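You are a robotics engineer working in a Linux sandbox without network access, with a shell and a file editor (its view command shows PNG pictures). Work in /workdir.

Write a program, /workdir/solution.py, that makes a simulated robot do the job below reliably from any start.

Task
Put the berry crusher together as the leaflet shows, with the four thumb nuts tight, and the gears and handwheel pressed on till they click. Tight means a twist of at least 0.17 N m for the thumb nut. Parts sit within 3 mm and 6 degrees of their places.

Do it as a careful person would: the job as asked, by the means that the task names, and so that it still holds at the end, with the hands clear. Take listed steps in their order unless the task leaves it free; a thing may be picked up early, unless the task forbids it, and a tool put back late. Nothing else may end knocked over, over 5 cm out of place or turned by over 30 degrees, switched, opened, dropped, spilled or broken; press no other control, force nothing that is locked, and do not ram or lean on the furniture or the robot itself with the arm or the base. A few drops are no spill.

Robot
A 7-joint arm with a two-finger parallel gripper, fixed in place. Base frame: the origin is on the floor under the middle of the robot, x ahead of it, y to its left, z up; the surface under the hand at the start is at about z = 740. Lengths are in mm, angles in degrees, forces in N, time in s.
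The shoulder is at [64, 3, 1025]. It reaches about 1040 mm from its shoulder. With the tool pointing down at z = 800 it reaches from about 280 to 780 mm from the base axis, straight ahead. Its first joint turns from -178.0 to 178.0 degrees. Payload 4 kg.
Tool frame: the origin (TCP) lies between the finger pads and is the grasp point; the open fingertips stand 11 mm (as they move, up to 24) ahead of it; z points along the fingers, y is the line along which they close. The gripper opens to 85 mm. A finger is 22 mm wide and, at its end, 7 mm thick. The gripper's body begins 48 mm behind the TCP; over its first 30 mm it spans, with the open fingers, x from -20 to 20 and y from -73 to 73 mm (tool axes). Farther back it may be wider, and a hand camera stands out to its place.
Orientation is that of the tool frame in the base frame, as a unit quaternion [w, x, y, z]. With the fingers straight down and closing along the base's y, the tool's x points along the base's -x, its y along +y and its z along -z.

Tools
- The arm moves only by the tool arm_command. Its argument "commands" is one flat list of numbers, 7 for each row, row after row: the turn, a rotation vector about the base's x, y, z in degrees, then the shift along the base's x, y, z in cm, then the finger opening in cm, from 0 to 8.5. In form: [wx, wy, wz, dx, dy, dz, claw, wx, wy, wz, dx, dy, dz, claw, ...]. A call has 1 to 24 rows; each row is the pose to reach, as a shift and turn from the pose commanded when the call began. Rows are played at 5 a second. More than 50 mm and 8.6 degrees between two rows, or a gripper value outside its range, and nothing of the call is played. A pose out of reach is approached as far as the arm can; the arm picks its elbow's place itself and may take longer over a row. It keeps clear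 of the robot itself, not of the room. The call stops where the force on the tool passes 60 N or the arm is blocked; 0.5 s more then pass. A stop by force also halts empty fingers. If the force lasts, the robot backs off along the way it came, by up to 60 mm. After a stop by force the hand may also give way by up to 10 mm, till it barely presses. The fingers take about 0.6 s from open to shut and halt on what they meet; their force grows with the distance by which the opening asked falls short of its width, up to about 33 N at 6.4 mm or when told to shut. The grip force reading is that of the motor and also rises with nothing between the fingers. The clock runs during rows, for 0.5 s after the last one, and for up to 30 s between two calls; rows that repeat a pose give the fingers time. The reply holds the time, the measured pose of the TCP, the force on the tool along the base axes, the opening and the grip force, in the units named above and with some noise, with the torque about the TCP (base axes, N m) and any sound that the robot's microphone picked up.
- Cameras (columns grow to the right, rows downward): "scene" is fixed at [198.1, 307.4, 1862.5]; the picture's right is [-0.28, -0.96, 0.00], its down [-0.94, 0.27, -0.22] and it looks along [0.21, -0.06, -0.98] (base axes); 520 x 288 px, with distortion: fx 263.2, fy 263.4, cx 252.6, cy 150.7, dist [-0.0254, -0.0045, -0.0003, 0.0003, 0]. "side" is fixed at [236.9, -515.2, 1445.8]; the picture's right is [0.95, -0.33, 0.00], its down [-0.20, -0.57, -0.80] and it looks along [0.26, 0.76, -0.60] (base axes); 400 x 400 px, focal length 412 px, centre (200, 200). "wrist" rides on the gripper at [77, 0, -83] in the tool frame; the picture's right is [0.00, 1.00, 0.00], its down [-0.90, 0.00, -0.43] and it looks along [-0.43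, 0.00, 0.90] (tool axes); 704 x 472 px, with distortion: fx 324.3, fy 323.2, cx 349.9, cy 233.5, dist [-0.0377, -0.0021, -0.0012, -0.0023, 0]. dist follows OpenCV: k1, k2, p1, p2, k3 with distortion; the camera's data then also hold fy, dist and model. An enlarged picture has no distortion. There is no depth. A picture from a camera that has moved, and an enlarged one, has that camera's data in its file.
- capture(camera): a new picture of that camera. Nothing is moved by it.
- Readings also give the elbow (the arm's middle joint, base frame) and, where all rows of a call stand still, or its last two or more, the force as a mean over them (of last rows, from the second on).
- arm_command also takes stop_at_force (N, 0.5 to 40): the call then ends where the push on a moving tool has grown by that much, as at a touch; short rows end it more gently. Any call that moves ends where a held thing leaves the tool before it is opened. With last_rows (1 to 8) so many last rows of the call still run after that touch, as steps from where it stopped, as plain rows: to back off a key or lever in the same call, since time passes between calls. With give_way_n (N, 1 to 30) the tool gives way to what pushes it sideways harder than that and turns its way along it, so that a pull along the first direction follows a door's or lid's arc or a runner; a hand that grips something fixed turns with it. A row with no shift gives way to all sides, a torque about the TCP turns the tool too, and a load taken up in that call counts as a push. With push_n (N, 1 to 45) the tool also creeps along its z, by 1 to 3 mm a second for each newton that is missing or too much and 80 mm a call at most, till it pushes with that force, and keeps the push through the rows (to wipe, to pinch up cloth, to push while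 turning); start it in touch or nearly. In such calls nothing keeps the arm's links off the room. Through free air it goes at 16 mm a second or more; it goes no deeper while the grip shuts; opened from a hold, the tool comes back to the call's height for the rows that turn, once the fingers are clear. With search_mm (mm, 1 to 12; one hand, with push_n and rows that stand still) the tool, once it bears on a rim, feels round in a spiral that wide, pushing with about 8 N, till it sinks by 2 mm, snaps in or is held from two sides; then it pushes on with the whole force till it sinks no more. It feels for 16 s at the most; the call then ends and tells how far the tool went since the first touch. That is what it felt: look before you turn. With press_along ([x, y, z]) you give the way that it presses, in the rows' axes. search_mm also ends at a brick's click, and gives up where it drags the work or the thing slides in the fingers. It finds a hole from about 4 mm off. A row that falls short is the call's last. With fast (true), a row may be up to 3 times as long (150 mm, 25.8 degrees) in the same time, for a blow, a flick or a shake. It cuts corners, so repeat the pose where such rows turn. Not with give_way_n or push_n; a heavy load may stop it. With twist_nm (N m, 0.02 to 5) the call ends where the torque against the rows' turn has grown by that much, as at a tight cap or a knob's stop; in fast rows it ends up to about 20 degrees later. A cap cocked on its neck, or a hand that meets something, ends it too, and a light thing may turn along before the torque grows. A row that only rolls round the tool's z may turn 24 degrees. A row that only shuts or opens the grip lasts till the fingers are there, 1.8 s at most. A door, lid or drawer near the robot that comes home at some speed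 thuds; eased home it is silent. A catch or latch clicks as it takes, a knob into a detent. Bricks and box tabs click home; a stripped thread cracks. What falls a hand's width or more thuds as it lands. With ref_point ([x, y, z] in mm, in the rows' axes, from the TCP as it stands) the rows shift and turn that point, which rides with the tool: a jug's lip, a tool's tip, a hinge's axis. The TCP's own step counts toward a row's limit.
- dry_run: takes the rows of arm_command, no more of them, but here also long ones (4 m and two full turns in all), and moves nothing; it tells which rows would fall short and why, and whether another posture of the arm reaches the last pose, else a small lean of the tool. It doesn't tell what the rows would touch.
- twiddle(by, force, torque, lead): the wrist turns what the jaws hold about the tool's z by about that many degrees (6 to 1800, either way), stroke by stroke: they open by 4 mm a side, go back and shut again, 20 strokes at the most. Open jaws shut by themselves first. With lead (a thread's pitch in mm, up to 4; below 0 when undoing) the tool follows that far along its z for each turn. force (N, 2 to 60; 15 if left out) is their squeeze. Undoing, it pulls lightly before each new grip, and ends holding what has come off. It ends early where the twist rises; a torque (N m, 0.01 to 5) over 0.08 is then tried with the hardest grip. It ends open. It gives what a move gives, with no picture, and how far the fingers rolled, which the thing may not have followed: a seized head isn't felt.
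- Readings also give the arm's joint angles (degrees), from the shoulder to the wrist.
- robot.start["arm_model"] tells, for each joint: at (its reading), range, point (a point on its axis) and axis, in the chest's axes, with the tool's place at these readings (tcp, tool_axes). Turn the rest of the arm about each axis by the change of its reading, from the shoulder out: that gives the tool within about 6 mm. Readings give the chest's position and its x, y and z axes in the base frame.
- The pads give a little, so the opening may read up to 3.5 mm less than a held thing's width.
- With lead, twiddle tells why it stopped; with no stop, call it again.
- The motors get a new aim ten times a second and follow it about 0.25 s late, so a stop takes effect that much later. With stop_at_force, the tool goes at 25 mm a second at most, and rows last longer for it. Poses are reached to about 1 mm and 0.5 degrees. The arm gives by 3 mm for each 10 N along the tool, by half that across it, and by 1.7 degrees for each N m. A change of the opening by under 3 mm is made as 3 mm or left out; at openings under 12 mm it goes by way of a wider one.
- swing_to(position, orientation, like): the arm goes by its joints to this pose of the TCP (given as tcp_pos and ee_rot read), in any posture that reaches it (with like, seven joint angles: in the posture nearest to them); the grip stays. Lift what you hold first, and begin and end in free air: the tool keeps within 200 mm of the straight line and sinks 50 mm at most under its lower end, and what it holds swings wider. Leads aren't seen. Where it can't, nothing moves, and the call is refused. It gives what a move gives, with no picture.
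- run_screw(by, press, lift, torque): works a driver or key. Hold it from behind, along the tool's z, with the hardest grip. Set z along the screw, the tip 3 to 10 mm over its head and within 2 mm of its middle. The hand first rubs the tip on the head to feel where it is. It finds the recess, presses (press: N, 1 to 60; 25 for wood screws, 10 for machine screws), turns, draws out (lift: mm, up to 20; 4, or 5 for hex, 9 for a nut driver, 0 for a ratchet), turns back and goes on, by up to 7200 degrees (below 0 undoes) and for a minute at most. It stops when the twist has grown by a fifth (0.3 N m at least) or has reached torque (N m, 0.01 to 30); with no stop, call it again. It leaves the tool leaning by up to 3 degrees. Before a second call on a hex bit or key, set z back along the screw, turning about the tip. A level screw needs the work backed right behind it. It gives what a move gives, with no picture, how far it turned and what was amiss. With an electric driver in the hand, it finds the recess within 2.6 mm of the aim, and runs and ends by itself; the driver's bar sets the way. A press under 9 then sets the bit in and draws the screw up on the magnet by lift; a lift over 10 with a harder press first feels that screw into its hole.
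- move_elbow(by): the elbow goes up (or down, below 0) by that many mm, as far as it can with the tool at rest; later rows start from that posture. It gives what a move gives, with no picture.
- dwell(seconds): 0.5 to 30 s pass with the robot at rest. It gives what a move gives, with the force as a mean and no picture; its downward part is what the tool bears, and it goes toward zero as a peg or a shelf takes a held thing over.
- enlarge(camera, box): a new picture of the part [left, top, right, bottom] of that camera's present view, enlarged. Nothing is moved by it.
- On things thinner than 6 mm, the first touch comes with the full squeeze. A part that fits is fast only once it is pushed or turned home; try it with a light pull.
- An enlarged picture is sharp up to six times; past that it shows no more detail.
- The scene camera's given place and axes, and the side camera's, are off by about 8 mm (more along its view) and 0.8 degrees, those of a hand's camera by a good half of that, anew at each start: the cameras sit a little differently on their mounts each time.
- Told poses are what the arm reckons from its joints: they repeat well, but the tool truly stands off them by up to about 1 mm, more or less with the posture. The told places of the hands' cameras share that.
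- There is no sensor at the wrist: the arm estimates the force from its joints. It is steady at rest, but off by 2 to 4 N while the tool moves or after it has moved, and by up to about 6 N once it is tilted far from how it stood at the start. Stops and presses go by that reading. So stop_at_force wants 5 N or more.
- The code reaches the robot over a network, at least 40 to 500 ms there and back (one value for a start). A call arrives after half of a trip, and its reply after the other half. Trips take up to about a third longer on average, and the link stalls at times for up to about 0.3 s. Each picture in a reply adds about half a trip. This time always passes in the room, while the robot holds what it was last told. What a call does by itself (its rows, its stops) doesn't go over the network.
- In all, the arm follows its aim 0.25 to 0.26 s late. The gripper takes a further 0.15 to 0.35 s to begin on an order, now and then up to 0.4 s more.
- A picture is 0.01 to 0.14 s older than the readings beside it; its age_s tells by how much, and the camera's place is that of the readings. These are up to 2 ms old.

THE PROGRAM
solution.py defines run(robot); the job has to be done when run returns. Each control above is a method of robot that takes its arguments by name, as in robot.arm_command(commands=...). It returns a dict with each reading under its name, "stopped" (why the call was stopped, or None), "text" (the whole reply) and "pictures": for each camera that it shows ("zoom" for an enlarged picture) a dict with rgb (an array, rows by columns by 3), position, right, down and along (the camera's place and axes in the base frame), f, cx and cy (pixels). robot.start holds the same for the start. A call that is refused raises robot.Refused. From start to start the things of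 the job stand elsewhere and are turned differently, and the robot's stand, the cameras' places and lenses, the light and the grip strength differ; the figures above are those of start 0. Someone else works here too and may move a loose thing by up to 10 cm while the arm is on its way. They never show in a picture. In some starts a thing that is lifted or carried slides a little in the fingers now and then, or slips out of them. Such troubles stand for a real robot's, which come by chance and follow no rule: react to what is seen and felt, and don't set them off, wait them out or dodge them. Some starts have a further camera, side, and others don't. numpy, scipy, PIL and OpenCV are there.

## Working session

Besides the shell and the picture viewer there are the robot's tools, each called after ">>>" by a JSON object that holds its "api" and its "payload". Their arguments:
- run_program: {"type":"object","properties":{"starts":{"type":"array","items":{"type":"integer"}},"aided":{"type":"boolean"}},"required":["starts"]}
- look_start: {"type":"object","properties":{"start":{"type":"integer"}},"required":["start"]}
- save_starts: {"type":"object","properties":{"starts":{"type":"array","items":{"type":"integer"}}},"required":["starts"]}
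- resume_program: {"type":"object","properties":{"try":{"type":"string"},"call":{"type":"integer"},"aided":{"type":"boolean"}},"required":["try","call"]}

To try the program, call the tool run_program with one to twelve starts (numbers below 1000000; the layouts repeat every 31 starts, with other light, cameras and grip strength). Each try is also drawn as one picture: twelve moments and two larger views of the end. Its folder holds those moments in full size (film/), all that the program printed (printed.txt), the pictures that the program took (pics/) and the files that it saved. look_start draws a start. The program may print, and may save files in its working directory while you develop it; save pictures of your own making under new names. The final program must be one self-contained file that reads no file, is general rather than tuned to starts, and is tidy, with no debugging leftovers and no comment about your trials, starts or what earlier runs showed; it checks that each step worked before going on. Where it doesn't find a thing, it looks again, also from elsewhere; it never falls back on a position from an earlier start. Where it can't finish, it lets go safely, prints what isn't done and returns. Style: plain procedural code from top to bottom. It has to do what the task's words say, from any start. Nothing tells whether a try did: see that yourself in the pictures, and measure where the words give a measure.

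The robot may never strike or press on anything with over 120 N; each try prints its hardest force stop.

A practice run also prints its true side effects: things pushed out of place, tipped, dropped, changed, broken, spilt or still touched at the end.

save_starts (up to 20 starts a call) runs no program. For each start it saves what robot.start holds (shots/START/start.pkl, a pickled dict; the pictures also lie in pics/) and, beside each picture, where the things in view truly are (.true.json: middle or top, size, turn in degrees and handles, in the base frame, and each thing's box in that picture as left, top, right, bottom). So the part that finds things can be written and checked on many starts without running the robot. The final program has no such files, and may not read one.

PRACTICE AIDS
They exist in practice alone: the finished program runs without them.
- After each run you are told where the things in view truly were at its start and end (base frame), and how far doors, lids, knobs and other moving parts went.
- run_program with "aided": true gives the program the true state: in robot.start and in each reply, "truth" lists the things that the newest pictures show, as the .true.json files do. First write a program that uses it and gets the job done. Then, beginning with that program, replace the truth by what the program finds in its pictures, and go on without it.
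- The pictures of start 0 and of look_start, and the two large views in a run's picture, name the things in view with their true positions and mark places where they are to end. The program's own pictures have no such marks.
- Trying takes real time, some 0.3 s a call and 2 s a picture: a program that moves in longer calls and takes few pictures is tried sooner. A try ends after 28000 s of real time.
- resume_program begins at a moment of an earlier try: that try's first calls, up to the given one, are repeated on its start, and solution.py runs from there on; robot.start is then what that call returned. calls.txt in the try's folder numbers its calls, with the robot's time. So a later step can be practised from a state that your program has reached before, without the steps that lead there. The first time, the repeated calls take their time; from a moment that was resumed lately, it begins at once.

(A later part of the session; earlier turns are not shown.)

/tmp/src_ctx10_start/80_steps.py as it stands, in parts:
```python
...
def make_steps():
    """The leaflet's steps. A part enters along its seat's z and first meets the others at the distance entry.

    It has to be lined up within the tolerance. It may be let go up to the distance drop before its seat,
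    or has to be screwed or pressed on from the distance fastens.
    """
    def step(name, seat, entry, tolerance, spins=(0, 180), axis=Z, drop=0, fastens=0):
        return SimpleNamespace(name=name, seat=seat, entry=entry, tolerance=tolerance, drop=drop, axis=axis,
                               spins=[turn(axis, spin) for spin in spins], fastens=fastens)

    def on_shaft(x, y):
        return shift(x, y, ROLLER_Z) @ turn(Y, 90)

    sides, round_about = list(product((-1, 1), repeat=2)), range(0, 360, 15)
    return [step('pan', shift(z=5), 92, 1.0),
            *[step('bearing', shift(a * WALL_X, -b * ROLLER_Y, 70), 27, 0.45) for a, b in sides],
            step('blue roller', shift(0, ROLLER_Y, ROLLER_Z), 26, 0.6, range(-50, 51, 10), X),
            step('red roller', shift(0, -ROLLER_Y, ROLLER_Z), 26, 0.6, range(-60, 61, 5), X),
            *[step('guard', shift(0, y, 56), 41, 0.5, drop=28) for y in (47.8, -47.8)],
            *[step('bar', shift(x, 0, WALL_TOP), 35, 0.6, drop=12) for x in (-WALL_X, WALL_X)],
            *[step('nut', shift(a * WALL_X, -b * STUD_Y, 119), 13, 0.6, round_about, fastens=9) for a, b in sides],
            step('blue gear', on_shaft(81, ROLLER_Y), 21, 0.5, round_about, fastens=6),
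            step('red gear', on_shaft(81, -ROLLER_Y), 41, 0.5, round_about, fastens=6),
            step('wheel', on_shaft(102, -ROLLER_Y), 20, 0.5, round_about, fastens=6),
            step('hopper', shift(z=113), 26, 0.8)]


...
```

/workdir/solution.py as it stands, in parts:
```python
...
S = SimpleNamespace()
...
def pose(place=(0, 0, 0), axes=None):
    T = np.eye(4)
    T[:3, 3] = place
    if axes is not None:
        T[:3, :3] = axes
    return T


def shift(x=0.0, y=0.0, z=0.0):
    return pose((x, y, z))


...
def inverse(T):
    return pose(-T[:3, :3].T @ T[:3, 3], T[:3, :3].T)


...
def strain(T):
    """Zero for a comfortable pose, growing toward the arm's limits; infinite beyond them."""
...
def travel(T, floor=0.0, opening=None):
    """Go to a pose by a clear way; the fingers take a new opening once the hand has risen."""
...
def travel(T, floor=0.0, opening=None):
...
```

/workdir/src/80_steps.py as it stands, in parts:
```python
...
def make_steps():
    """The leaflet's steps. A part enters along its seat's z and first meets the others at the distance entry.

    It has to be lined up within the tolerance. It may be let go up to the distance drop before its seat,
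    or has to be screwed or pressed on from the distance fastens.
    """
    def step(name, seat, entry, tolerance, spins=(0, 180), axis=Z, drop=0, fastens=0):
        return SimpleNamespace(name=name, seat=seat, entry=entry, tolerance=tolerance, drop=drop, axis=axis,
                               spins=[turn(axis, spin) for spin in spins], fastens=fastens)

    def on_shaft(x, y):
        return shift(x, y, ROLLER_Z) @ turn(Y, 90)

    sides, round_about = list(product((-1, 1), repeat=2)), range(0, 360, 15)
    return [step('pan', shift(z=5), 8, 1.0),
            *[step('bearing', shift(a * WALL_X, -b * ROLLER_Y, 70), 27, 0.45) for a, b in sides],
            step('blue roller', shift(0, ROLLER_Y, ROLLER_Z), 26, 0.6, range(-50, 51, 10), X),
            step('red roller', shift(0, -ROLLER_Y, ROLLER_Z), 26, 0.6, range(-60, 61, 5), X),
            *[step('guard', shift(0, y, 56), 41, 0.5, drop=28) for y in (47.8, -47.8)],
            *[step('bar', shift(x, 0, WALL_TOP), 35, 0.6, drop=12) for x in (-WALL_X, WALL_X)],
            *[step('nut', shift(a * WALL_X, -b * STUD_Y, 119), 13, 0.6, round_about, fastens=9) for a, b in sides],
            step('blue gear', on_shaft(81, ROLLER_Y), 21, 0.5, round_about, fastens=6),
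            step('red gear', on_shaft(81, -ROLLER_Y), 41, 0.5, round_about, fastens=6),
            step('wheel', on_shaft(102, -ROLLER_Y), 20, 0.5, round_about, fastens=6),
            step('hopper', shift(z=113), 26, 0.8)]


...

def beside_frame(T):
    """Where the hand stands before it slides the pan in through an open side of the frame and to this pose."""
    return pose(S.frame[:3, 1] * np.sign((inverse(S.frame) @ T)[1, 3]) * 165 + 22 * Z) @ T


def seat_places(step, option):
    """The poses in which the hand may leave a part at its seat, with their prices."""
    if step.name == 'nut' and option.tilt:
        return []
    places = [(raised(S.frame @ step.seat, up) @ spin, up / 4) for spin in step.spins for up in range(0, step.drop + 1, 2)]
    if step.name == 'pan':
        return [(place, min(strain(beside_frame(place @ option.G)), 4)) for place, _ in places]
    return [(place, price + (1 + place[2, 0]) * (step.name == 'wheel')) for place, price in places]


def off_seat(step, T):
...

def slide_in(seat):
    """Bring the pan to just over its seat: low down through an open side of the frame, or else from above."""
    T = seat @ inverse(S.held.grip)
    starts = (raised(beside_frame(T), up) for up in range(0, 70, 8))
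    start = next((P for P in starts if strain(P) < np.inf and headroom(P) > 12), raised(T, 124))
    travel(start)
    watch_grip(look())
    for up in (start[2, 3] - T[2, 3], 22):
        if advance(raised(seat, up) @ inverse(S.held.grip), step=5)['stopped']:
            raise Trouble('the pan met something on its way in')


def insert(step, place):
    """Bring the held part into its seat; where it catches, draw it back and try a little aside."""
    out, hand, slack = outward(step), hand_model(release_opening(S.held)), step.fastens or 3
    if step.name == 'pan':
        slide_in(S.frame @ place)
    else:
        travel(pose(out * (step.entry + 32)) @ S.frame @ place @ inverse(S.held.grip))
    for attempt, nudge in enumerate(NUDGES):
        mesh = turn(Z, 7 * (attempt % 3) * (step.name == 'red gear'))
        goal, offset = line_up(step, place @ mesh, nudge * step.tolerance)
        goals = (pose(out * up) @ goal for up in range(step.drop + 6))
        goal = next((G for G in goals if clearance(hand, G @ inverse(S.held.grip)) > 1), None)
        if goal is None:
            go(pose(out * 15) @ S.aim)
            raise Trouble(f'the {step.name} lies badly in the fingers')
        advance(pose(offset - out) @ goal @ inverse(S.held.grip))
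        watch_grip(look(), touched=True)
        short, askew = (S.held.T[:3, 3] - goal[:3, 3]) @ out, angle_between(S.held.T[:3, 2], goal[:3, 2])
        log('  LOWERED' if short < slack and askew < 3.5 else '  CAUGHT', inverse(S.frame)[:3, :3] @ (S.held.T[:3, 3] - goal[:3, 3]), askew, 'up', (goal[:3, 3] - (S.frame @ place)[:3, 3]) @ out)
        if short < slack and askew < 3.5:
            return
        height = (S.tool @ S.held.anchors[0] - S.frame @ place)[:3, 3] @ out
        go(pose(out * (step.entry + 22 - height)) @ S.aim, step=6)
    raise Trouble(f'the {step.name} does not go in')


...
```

```bash
cd /workdir; cat src/75_handle.py src/67_lost.py
```

```text
# ---------------------------------------------------------------- taking and carrying

FIRM_GRIP = (0.4, 0.3, 0.4, 0.4, 0.5, 0.4)


def refit(thing, views, span, enough=PRESENT):
    """Fit a thing at rest to new views, within span mm of where it was; gives the share of its edges that the last one meets."""
    model, cover = thing.kind.model, cover_for(thing.T, thing)
    if len(visible_edges(views[-1], model, thing.T, cover).index) < 20:
        return 1.0
    motions = rest_motions(thing.kind, thing.T)
    spin = min(period_of(thing.kind, thing.T) / 2, 80 * span / abs(model.points).max(), 2 * span)
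    T = coarse_fit(views[-1:], model, raised(thing.T, thing.level - thing.T[2, 3]), motions, (span, span, spin)[:len(motions)], cover)[0]
    motions = np.vstack([twists(T, (T[2, :3],)), rest_motions(thing.kind, T)])
    slack = (0.3, 9, 9, 9)[:len(motions)]
    T, met = fine_fit(views[-1:], model, T, motions, cover, slack=slack)
    if met > enough and len(views) > 1:
        T = fine_fit(views, model, raised(T, thing.level - T[2, 3]), motions, cover, (0.7, 0.5, 0.35), slack)[0]
    log('  refit', T[:3, 3] - thing.T[:3, 3], wrap(heading(T[:3, 0]) - heading(thing.T[:3, 0])), 'z', T[2, 3] - thing.level, 'met', met)
    show(views[-1], [(model, T)], cover)
    if met > enough:
        thing.T = T
    return met


def pad_pose(tool):
    return tool @ shift(z=fingertip(S.width) - 8)


def holding():
    return S.held is not None and S.width > max(S.held.width - 5, 1.2) and S.opening == 0


def other_grips(view, model, cover, spins):
    """Fits of the held part as it lay before, slid down, or pushed round by about these spins; each with the lead that it needs."""
    pads, before = pad_pose(view.tool), view.tool @ S.held.anchors[-1]
    motions = twists(pads, (X, Y, Z), (X, Y, Z))
    for anchor in S.held.anchors[:-1][:3]:
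        yield *fine_fit([view], model, view.tool @ anchor, motions, cover, slack=FIRM_GRIP), 0.03
    down = unit(-pads[2, :3] * (1, 0, 1))
    fallen = coarse_fit([view], model, pose(pads[:3, :3] @ down * 6) @ before, twists(pads, (down,)), (6,), cover)[0]
    yield *fine_fit([view], model, fallen, motions, cover, slack=(1, 0.3, 1, 0.4, 1.5, 0.4)), 0.05
    for spin in spins:
        pushed = displaced(before, motions[4:5], [spin])
        for spans in ((8, 10, 7), (1.5, 2, 2)):
            pushed = coarse_fit([view], model, pushed, motions[[0, 2, 4]], spans, cover)[0]
        yield *fine_fit([view], model, pushed, motions, cover, slack=(2, 0.3, 2, 0.4, 3, 0.4)), 0.12


def watch_grip(view, touched=False):
    """Measure how the held part lies in the fingers. Only edges that showed before can tell that it has moved."""
    thing, pads = S.held, pad_pose(view.tool)
    if not holding():
        raise Trouble(f'the {thing.kind.name} is not in the fingers')
    model, before = thing.kind.model, view.tool @ thing.anchors[-1]
    cover, motions = cover_for(before), twists(pads, (X, Y, Z), (X, Y, Z))
    T, met = fine_fit([view], model, before, motions, cover, slack=FIRM_GRIP)
    if thing.shown:
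        known = SimpleNamespace(**{**vars(model), 'weights': model.weights * np.mean(thing.shown, 0) ** 2})
        kept, met = fine_fit([view], known, before, motions, cover, (0.5, 0.35), FIRM_GRIP)
        spins = (0, -12, 12, -25, 25) * bool(touched or met < 0.5) + (-38, 38, -51, 51) * bool(met < 0.3)
        rivals = [(rival_met - lead, rival_met, rival) for rival, rival_met, lead in other_grips(view, known, cover, spins)
                  if rival_met - lead > met and advantage(view, known, rival, kept, cover) > 0.3]
        if rivals:
            log('    moved', met, [r[1] for r in rivals])
            _, met, T = max(rivals, key=lambda entry: entry[0])
            thing.anchors.append(inverse(view.tool) @ T)
    D = inverse(pads) @ T @ inverse(before) @ pads; log('  grip', D[:3, 3].round(1), rotation_vector(D).round(1), met)
    show(view, [(model, T)], cover)
    edges = matched_edges(view, model, T, 0.35, cover)
    if edges and len(edges.index) >= 20:
        if met < 0.3:
            raise Trouble(f'the {thing.kind.name} is not in the fingers as it should be')
        thing.shown.append(np.mean(thing.shown, 0) if thing.shown else np.zeros(len(model.points)))
        thing.shown[-1][edges.index] = edges.met
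    thing.T, thing.grip = T, inverse(view.tool) @ T


def frame_seen(view):
    """The frame's pose as this view shows it, free of what the arm's posture adds."""
    cover = [plane for thing in S.things[1:] if thing.seated or thing is S.held
             for plane in placed_planes(thing.kind.model.walls, thing.T)]
    motions = twists(raised(S.frame, 90), (X, Y, Z), (Z,))
    F, met = fine_fit([view], S.kinds['frame'].model, S.frame, motions, cover, slack=(1, 1, 1, 0.2))
    log('  frame', (inverse(S.frame) @ F)[:3, 3], heading(F[:3, 0]) - heading(S.frame[:3, 0]), met)
    show(view, [(S.kinds['frame'].model, F)], cover)
    return F if met > 0.3 else S.frame


def take(option):
    """Go to a loose thing, look at it on the way down and grip it."""
    thing, planned = option.thing, option.thing.T
    views = []

    def target():
        turns = period_of(thing.kind, planned) > 90
        return (thing.T if turns else pose(thing.T[:3, 3], planned[:3, :3])) @ option.pick

    def check(span):
        views.append(look())
        sure, least = (0.5, 0.22) if thing.stray else (PRESENT, PRESENT)
        if refit(thing, views, span, sure) < least:
            forget(thing)
            raise Trouble(f'the {thing.kind.name} is not where it was')

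    travel(target() @ shift(z=-70), opening=option.opening)
    check(8)
    go(target() @ shift(z=-32))
    check(2)
    if advance(target(), step=6)['stopped']:
        S.shunned.append(target())
        forget(thing)
        raise Trouble(f'the fingers met something on their way to the {thing.kind.name}')
    check(2)
    set_opening(0)
    log('  closed', S.width, 'off', (inverse(S.tool) @ target())[:3, 3])
    drift = inverse(pad_pose(S.tool)) @ pad_pose(target())
    squared = shift(drift[0, 3], 0, drift[2, 3]) @ turn(Y, rotation_vector(drift)[1])
    thing.grip = pad_pose(np.eye(4)) @ squared @ inverse(pad_pose(target() @ inverse(option.pick) @ option.G)) @ thing.T
    thing.anchors, thing.shown, thing.home = [thing.grip], [], thing.T
    thing.width, thing.side, S.held = option.width, option.side, thing
    watch_grip(look())


def advance(aim, force=8, step=3):
    """Go on to a pose till something is touched."""
    return play(line(S.aim, aim, step) + [aim], stop_at_force=force)


def let_go(opening, back=45):
    thing = S.held
    thing.T = S.tool @ thing.grip
    set_opening(opening)
    S.held = None
    reply = play(line(S.aim, S.aim @ shift(z=-back), 15) + [S.aim @ shift(z=-back)])
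    if reply['stopped']:
        forget(thing)
        raise Trouble(f'the hand caught on its way back from the {thing.kind.name}')
    return thing


def set_down(place):
    """Put the held part on the bench. One that tips from there onto its base has to be found anew."""
    travel(raised(place, 20) @ inverse(S.held.grip))
    with suppress(Trouble):
        watch_grip(look())
        go(raised(place, 10) @ inverse(S.held.grip))
    advance(raised(place, -1.5) @ inverse(S.held.grip))
    thing = let_go(S.held.width + 14)
    thing.T, thing.level = place, place[2, 3]
    if 0.3 < place[2, 2] < 0.99 or refit(thing, [look()], 6) < PRESENT:
        forget(thing)


def shove(thing):
    """Push a thing that cannot be gripped where it lies toward a free place; it then has to be found anew."""
    opening = min(norm(thing.kind.model.high - thing.kind.model.low) / 4, 30)
    plan = plan_shove(thing, opening)
    log('SHOVE', thing.kind.name, plan and (apply(inverse(S.frame), plan[0][:3, 3]), S.frame[:3, :3].T @ plan[1]))
    if plan is None:
        forget(thing)
        raise Trouble(f'the {thing.kind.name} cannot be reached')
    start, move = plan
    travel(raised(start, 90), opening=opening)
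    if not advance(start, step=6)['stopped']:
        advance(pose(move) @ start, 14, 5)
    thing.T = pose((S.tool - start)[:3, 3] * (1, 1, 0)) @ thing.T
    forget(thing)
    back = pose(-5 * unit(move)) @ S.aim
    go(back, raised(back, 90), step=15)


def put_away():
    """Set the held part down at a free place."""
    thing = S.held
    thing.T = S.tool @ thing.grip
    places = [(place, price + rank) for rank, spot in enumerate(free_spots(thing)) for place, price in free_places(thing, spot, thing.side)]
    if thing.home[2, 3] < S.bench + thing.kind.rest + 3:
        places.append((thing.home, 12))
    tools = [raised(place, 8) @ inverse(thing.grip) for place, _ in places]
    prices = [price + strain(T) + leaving_price(T, thing.width + 14, thing) for T, (_, price) in zip(tools, places)]
    if min(prices, default=np.inf) == np.inf:
        raise Trouble(f'there is no room to put the {thing.kind.name} down')
    set_down(places[int(np.argmin(prices))][0])


# ---------------------------------------------------------------- finding a part that was moved or has fallen

# The evidence that each view has to give for a part, where it differs from the usual.
PROOF = {'guard': 8, 'red roller': 7, 'blue roller': 7, 'pan': 12, 'hopper': 12}


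def new_colour(kind, view):
    """Pixels of a kind's colour that no known thing explains; for bare metal, those that lack the colour they should have."""
    colours = ['beige', 'green', 'red', 'blue', 'bronze', 'black', 'paper', None]
    solids = [(apply(thing.T, solid.reshape(-1, 3)), thing.kind.colour) for thing in S.things for solid in thing.kind.model.solids]
    expected = np.zeros(view.rgb.shape[:2], np.uint8)
    for corners, colour in sorted(solids, key=lambda entry: entry[0][:, 2].max()):
        hull = cv2.convexHull(project(view, corners).astype(np.int32))
        if hull.min() > -9000:
            cv2.fillConvexPoly(expected, hull, colours.index(colour))
    if kind.colour:
        return colour_mask(view, kind.colour) * (expected != colours.index(kind.colour))
    return sum((1 - colour_mask(view, colour)) * (expected == k) for k, colour in enumerate(colours[:5]))


def colour_blobs(kind, views, middle, reach, top):
    """The middles of the blobs in space, up to the height top, on whose colour the views agree; the likeliest first."""
    steps, levels = np.arange(-reach, reach, 4.0), np.arange(3.0, top, 8)
    votes, seen = np.zeros((2, len(levels) + 1, len(steps), len(steps)), np.float32)
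    for view in views:
        masks, free = [colour_mask(view, 'beige')] + [new_colour(kind, view)] * len(levels), open_pixels(view)
        for k, z in enumerate((0, *levels)):
            pixels = project(view, np.stack(np.broadcast_arrays(middle[0] + steps, middle[1] + steps[:, None], S.bench + z), -1))
            shown = in_picture(view, pixels) * sample(free, pixels)
            votes[k] += shown * sample(masks[k], pixels)
            seen[k] += shown
    share = ndimage.uniform_filter(votes / np.maximum(seen, 2.4), (1, 2, 2))
    on_bench = ((ndimage.uniform_filter(share[0], 41) > 0.55) & bool(kind.colour)).astype(np.uint8)
    for outline, free in [(S.used_bench, 1)] + [(footprint(thing.kind, thing.T), 0) for thing in loose('leaflet')]:
        cv2.fillConvexPoly(on_bench, ((outline - middle[:2] + reach) / 4).astype(np.int32), free)
    share = share[1:] * on_bench
    labels, count = ndimage.label(share > 0.55)
    index = np.arange(1, count + 1)
    bulk = ndimage.sum(share ** 4, labels, index) * 4 * 4 * 8 / np.prod(kind.model.high - kind.model.low)
    centres = ndimage.center_of_mass(share ** 8, labels, index)
    return [np.array([middle[0] - reach + 4 * x, middle[1] - reach + 4 * y, S.bench + 3 + 8 * z])
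            for size, (z, y, x) in sorted(zip(bulk, centres), key=lambda blob: abs(np.log(blob[0]))) if 0.03 < size < 12]


def leads(kind, views, middle, reach, top):
    """Places, each with a likely turn, where a thing may be: by its upright outline or by its colour."""
    poses = [pose(middle_of(kind, T), T[:3, :3]) for T in candidates(kind, views, middle, reach, 2, 0.6)]
    blobs = colour_blobs(kind, views, middle, reach, top)[:3]
    return [pose(blob) for blob in blobs] + [T for T in poses if all(norm(T[:3, 3] - blob) > 6 for blob in blobs)]


def right_way_round(kind, views, T, cover):
    """Of a roller's pose and the one with its ends swapped, the one whose shafts meet more edges."""
    def support(P):
        matches = filter(None, (matched_edges(view, kind.model, P, 0.7, cover) for view in views))
        return sum((edges.met - 0.25) @ edges.weights for edges in matches)

    return max((T, T @ turn(Z, 180)), key=support)


def refined(kind, views, T, cover):
    """Fit a thing in all six degrees of freedom; gives the evidence for it, its pose and the share of edges met."""
    motions = twists(pose(middle_of(kind, T)), (X, Y, Z), (X, Y, Z))
    T = coarse_fit(views, kind.model, T, motions[:3], (3, 3, 4), cover)[0]
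    if 'roller' in kind.name:
        T = right_way_round(kind, views, fine_fit(views, kind.model, T, motions, cover, (2.5, 2, 1.5, 1))[0], cover)
    T, met = fine_fit(views, kind.model, T, motions, cover, (2.5, 2, 1.5, 1, 1, 0.7, 0.5, 0.5))
    length = sum(visible_edges(view, kind.model, T, cover).weights.sum() for view in views)
    return (met - 0.35) * abs(met - 0.35) * length, T, met


def locate(kind, views, lead):
    """The best fit of a thing near a lead, on whichever side it lies or leans."""
    model, cover = kind.model, cover_for(lead)
    size = norm(model.high - model.low)
    step, motions = min(30, 1400 / size), twists(pose(lead[:3, 3]), (X, Y, Z), (X, Y, Z))
    fits = []
    for side in kind.sides:
        M = rest_pose(kind, side)
        M[:3, 3] -= middle_of(kind, M)
        spans = (9, 9, 16, min(step, period_of(kind, M) + 1) / 2)
        guesses = [coarse_fit(views, model, lead @ turn(Z, yaw) @ M, motions[[0, 1, 2, 5]], spans, cover)
                   for yaw in np.arange(0, period_of(kind, M) or 1, step)]
        for T, _ in sorted(guesses, key=lambda fit: -fit[1])[:2]:
            leaning = coarse_fit(views, model, raised(T, 10), twists(pose(middle_of(kind, T) + 10 * Z), (Z,), (X, Y)), (18, 18, 18), cover)[0]
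            fits += [refined(kind, views, start, cover) for start in (T, leaning)]
    centre, extent = pose(middle_of(kind, np.eye(4))), model.high - model.low
    for _ in range(2):
        best = max(fits, key=lambda fit: fit[0])[1]
        best = coarse_fit(views, model, best, twists(best, (np.eye(3)[extent.argmax()],)), (extent.max() / 3,), cover)[0]
        for angle in (0, 90, 180, 270) if kind.pinches else (0,):
            T = best @ centre @ turn(Y, angle) @ inverse(centre)
            for along, across, about in ((X, Y, Z), (Y, Z, X), (Z, X, Y)):
                T = coarse_fit(views, model, T, twists(T @ centre, (along, across), (about,)), (4, 4, 18), cover)[0]
            fits.append(refined(kind, views, T, cover))
    fits.sort(key=lambda fit: -fit[0])
    log('   locate', kind.name, apply(inverse(S.frame), lead[:3, 3]).round(), [(round(f[0]), round(float(f[2]), 2), f[1][2, :3].round(1).tolist()) for f in fits[:4]])
    return fits[0]


def straight_edges(views, middle):
    """The normals of the planes through the cameras and the straight edges round a place, with the edges' lengths."""
    normals = []
    for view in views:
        segments = cv2.createLineSegmentDetector().detect(view.rgb[:, :, 1].copy())[0]
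        rays = unit(on_level(view, segments, S.bench) - view.T[:3, 3]).reshape(-1, 2, 3)
        near = np.linalg.norm(np.cross(rays.mean(1), middle - view.T[:3, 3]), axis=1) < 150
        normals += list(np.cross(*rays[near].transpose(1, 0, 2)))
    return unit(normals), np.linalg.norm(normals, axis=1)


def square_axes(views, middle):
    """Sets of three axes along which many straight edges run: the frame's, then those of other things."""
    normals, lengths = straight_edges(views, middle)
    found = [S.frame[:3, :3]]
    for _ in range(3):
        lengths = lengths * np.where(abs(normals @ found[-1]).min(1) < 0.015, 0.2, 1)
        longest = normals[np.argsort(-lengths)[:20]]
        a, b, c = (longest[i.ravel()] for i in np.indices((len(longest),) * 3))
        first = unit(np.cross(a, b))
        second = unit(np.cross(first, c))
        axes = np.stack([first, second, np.cross(first, second)], -1)
        axes = axes[np.linalg.det(axes) > 0.9]
        found.append(max(axes, key=lambda R: lengths @ np.exp(-(abs(normals @ R).min(1) / 0.015) ** 2)))
    return found


def locate_box(kind, views, lead):
    """The best fit of the pan or the hopper round about a lead, however it leans."""
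    model, middle, cover = kind.model, lead[:3, 3], cover_for(lead)
    to_middle, motions = pose(-middle_of(kind, np.eye(4))), twists(np.eye(4), (X, Y, Z))
    quarters = [R for R in Rotation.create_group('O').as_matrix().round() if R[:, 0].sum() > 0]
    guesses = [coarse_fit(views, model, pose((*middle[:2], S.bench + level), axes @ R) @ to_middle, motions, (70, 70, 45))
               for axes in square_axes(views, middle) for R in quarters for level in (65, 145)]
    fits = []
    for T, _ in sorted(guesses, key=lambda fit: -fit[1])[:10]:
        T = coarse_fit(views, model, T, motions, (14, 14, 14), cover)[0]
        fits.append(refined(kind, views, refined(kind, views, T, cover)[1], cover))
    fits.sort(key=lambda fit: (not could_lie(kind, fit[1]), -fit[0]))
    log('   box', kind.name, [(round(f[0]), round(float(f[2]), 2), apply(inverse(S.frame), middle_of(kind, f[1])).round().tolist(), f[1][2, :3].round(1).tolist()) for f in fits[:3]])
    return fits[0]


def settled(kind, T):
    """The exact pose of a thing that is seen to rest on the bench; else its pose as seen."""
    if 'roller' in kind.name:
        T = T @ turn(X, heading(T[2, [2, 1]]) * -1)
    if kind.name == 'guard' and T[2, 2] < -0.7:
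        T = T @ shift(z=40) @ turn(X, 180)
    side = lying_side(kind, T)
    M = rest_pose(kind, side)
    flat = T @ inverse(M)
    if angle_between(flat[:3, 2], Z) < 6 and abs(flat[2, 3] - S.bench) < 2:
        middle = middle_of(kind, T)
        return flat_pose(*middle[:2], S.bench, heading(flat[:3, 0])) @ M
    return T


def views_round(kind, place):
    """Pictures of a place on the bench from three sides, enlarged for a small thing."""
    rise = 65 if kind.name in BOXES else 0
    middle, views = np.array([*place[:2], S.bench + 35 + rise]), []
    for roll, lean in ((100, (8, -8)), (0, (-4, 0)), (-100, (8, 8))):
        poses = (viewpoint(middle, 330, roll + aside, (lean[0] + more, lean[1]))
                 for aside in (0, 35, -35) for more in (0, 8, 16, 24, -8, -16, 32))
        T = next((T for T in poses if strain(T) < np.inf and clearance(hand_model(85), T) > 15), None)
        if T is not None:
            travel(T, 220 + rise, opening=85)
            views.append(look() if rise else look_closely())
    return views


def could_lie(kind, T):
    """Whether a thing in this pose rests on the bench or on other things, and not well inside them."""
    points = apply(T, kind.model.points)
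    height = points[:, 2].min() - S.bench
    twin = any(other.kind is kind and norm(middle_of(kind, other.T) - middle_of(kind, T)) < 12 for other in S.things)
    leaflet = next(iter(loose('leaflet')), None)
    firm = [plane for thing in S.things if thing.seated or thing is leaflet for plane in placed_planes(thing.kind.model.walls, thing.T)]
    apart = inside(cover_for(T), points, -1).mean() < 0.3 and inside(firm, points, -1).mean() < (0.06 if kind.name in BOXES else 0.15)
    return apart and not twin and height > -4 and min(height, clearance(kind.model, T, leaflet)) < 8


def fallen(kind, T):
    """A pose let down till the thing meets the bench or a known thing."""
    while apply(T, kind.model.corners)[:, 2].min() > S.bench + 3 and clearance(kind.model, T) > 3:
        T = raised(T, -3)
    return T


def trial_fits(kind, views, guess):
    """Fits of a thing in the pose of a guess, on a free seat near it, and round about."""
    middle = middle_of(kind, guess)
    seats = [S.frame @ step.seat for step in S.steps if step.name == kind.name]
    for T in [guess] + [seat for seat in seats if norm(seat[:2, 3] - middle[:2]) < 80]:
        yield refined(kind, views, T, cover_for(T))
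    if kind.name in BOXES:
        yield from (locate_box(kind, views, lead) for lead in [pose(middle)] + leads(kind, views, middle, 260, 150)[:3])
    else:
        for lead in leads(kind, views, middle, 150, 150) + [pose(middle_of(kind, fallen(kind, guess)))]:
            yield locate(kind, views, lead)


def identify(kind, views, guess, demand=1.0):
    """Add a thing to the known things if the views show enough of its edges in or round about a pose; tells if they do."""
    fits, proof = [], demand * len(views) * PROOF.get(kind.name, 15)
    for evidence, T, met in trial_fits(kind, views, guess):
        plain = evidence > proof and met > (0.35 + 0.25 * demand) * kind.plainness
        if plain and colour_share(kind, views, T) > 0.3 and could_lie(kind, T):
            fits.append((evidence, T, met))
            if met > 0.75 * kind.plainness and evidence > 1.3 * proof:
                break
    if fits:
        T = settled(kind, max(fits, key=lambda fit: fit[0])[1])
        log('FOUND', kind.name, apply(inverse(S.frame), middle_of(kind, T)), T[2, :3], max(fits, key=lambda fit: fit[0])[2], 'ev', max(fit[0] for fit in fits))
        for view in views: show(view, [(kind.model, T)], cover_for(T))
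        add_thing(kind, T, stray=True)
    return bool(fits)


def has_shifted(thing, views):
    """Whether the views have a good sight of a loose thing's place, and miss it there."""
    model, cover = thing.kind.model, cover_for(thing.T, thing)
    if thing.seated or thing.kind.name in ('rack', 'leaflet'):
        return False
    if sum(len(visible_edges(view, model, thing.T, cover).index) > 0.2 * len(model.points) for view in views) < 2:
        return False
    met = fine_fit(views, model, thing.T, twists(thing.T, (X, Y, Z), (Z,)), cover, (2, 1.5, 1, 0.7, 0.5), 3)[1]
    log('   there?', thing.kind.name, met)
    return met < PRESENT * thing.kind.plainness


def inspect(kind, guess, demand):
    """Look closely for a thing in and round about a pose, and for the things that it may have pushed aside."""
    views = views_round(kind, middle_of(kind, guess))
    if len(views) < 2:
        return
    shifted = [thing for thing in S.things if has_shifted(thing, views)]
    S.things = [thing for thing in S.things if not any(thing is other for other in shifted)]
    identify(kind, views, guess, demand)
    for thing in shifted:
        if identify(thing.kind, views, thing.T):
            continue
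        if could_lie(thing.kind, thing.T):
            S.things.append(thing)
        else:
            forget(thing)


def find_all(kind):
    """Look for things of a kind that are not where they were: round about, all over the bench, round about for less."""
    last_seen = [S.last_seen.get(kind.name, S.frame)]
    for sweep, demand in [(sweep, 1.0) for sweep in (None, *SWEEPS)] + [(None, 0.5)]:
        if missing(kind):
            guesses = leads(kind, survey_views(*sweep), S.frame[:3, 3], 620, 24)[:3] + [S.frame] if sweep else last_seen
            for guess in guesses:
                if missing(kind):
                    with suppress(Trouble):
                        inspect(kind, guess, demand)


def forget(thing):
    S.things = [other for other in S.things if other is not thing]
    S.last_seen[thing.kind.name] = thing.T
```

```bash
cd /workdir; cp src/80_steps.py /tmp/80_steps_slidein.py; python3 - <<'EOF'
import re
p='src/80_steps.py'
s=open(p).read()
s=s.replace("step('pan', shift(z=5), 8, 1.0)","step('pan', shift(z=5), 92, 1.0)")
a=s.index("def beside_frame"); b=s.index("def seat_places")
s=s[:a]+s[b:]
s=s.replace("""    if step.name == 'pan':
        return [(place, min(strain(beside_frame(place @ option.G)), 4)) for place, _ in places]
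""","")
a=s.index("def slide_in"); b=s.index("def insert(")
s=s[:a]+s[b:]
s=s.replace("""    if step.name == 'pan':
        slide_in(S.frame @ place)
    else:
        travel(pose(out * (step.entry + 32)) @ S.frame @ place @ inverse(S.held.grip))
""","""    travel(pose(out * (step.entry + 32)) @ S.frame @ place @ inverse(S.held.grip))
""")
open(p,'w').write(s)
EOF
diff /tmp/src_ctx10_start/80_steps.py src/80_steps.py; dev/build.sh final; wc -l solution.py; cat dev/strip.py; grep -n "log(\|show(" solution.py
```

```text
3c3
< NUDGES = 2 * np.array([(0, 0), (0, 0), (0, 1), (0, -1), (1, 0), (-1, 0), (1, 1), (-1, -1), (1, -1), (-1, 1)])
---
> NUDGES = 2 * np.array([(0, 0), (0, 0), (1, 0), (-1, 0), (0, 1), (0, -1), (1, 1), (-1, -1), (1, -1), (-1, 1), (2, 0), (-2, 0)])
65c65
<     return 8 * Z
---
>     return (22 if step.name == 'guard' else 8) * Z
2172 solution.py
import ast, glob, re, sys
src = ''.join(open(f).read() for f in sorted(glob.glob('/workdir/src/*.py')))
out = []
for l in src.split('\n'):
    t = l.strip()
    if re.match(r'(log|show)\(', t) or re.match(r'D = .*; log\(', t) or re.match(r'for view in views: show\(', t):
        continue
    out.append(l)
text = '\n'.join(out).rstrip('\n') + '\n'
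tree = ast.parse(text)
for n in ast.walk(tree):
    assert not (isinstance(n, ast.Name) and n.id in ('log', 'show', 'checkpoint')), n.lineno
sys.stdout.write(text)
1130:            for size, (z, y, x) in sorted(zip(bulk, centres), key=lambda blob: abs(np.log(blob[0]))) if 0.03 < size < 12]
```

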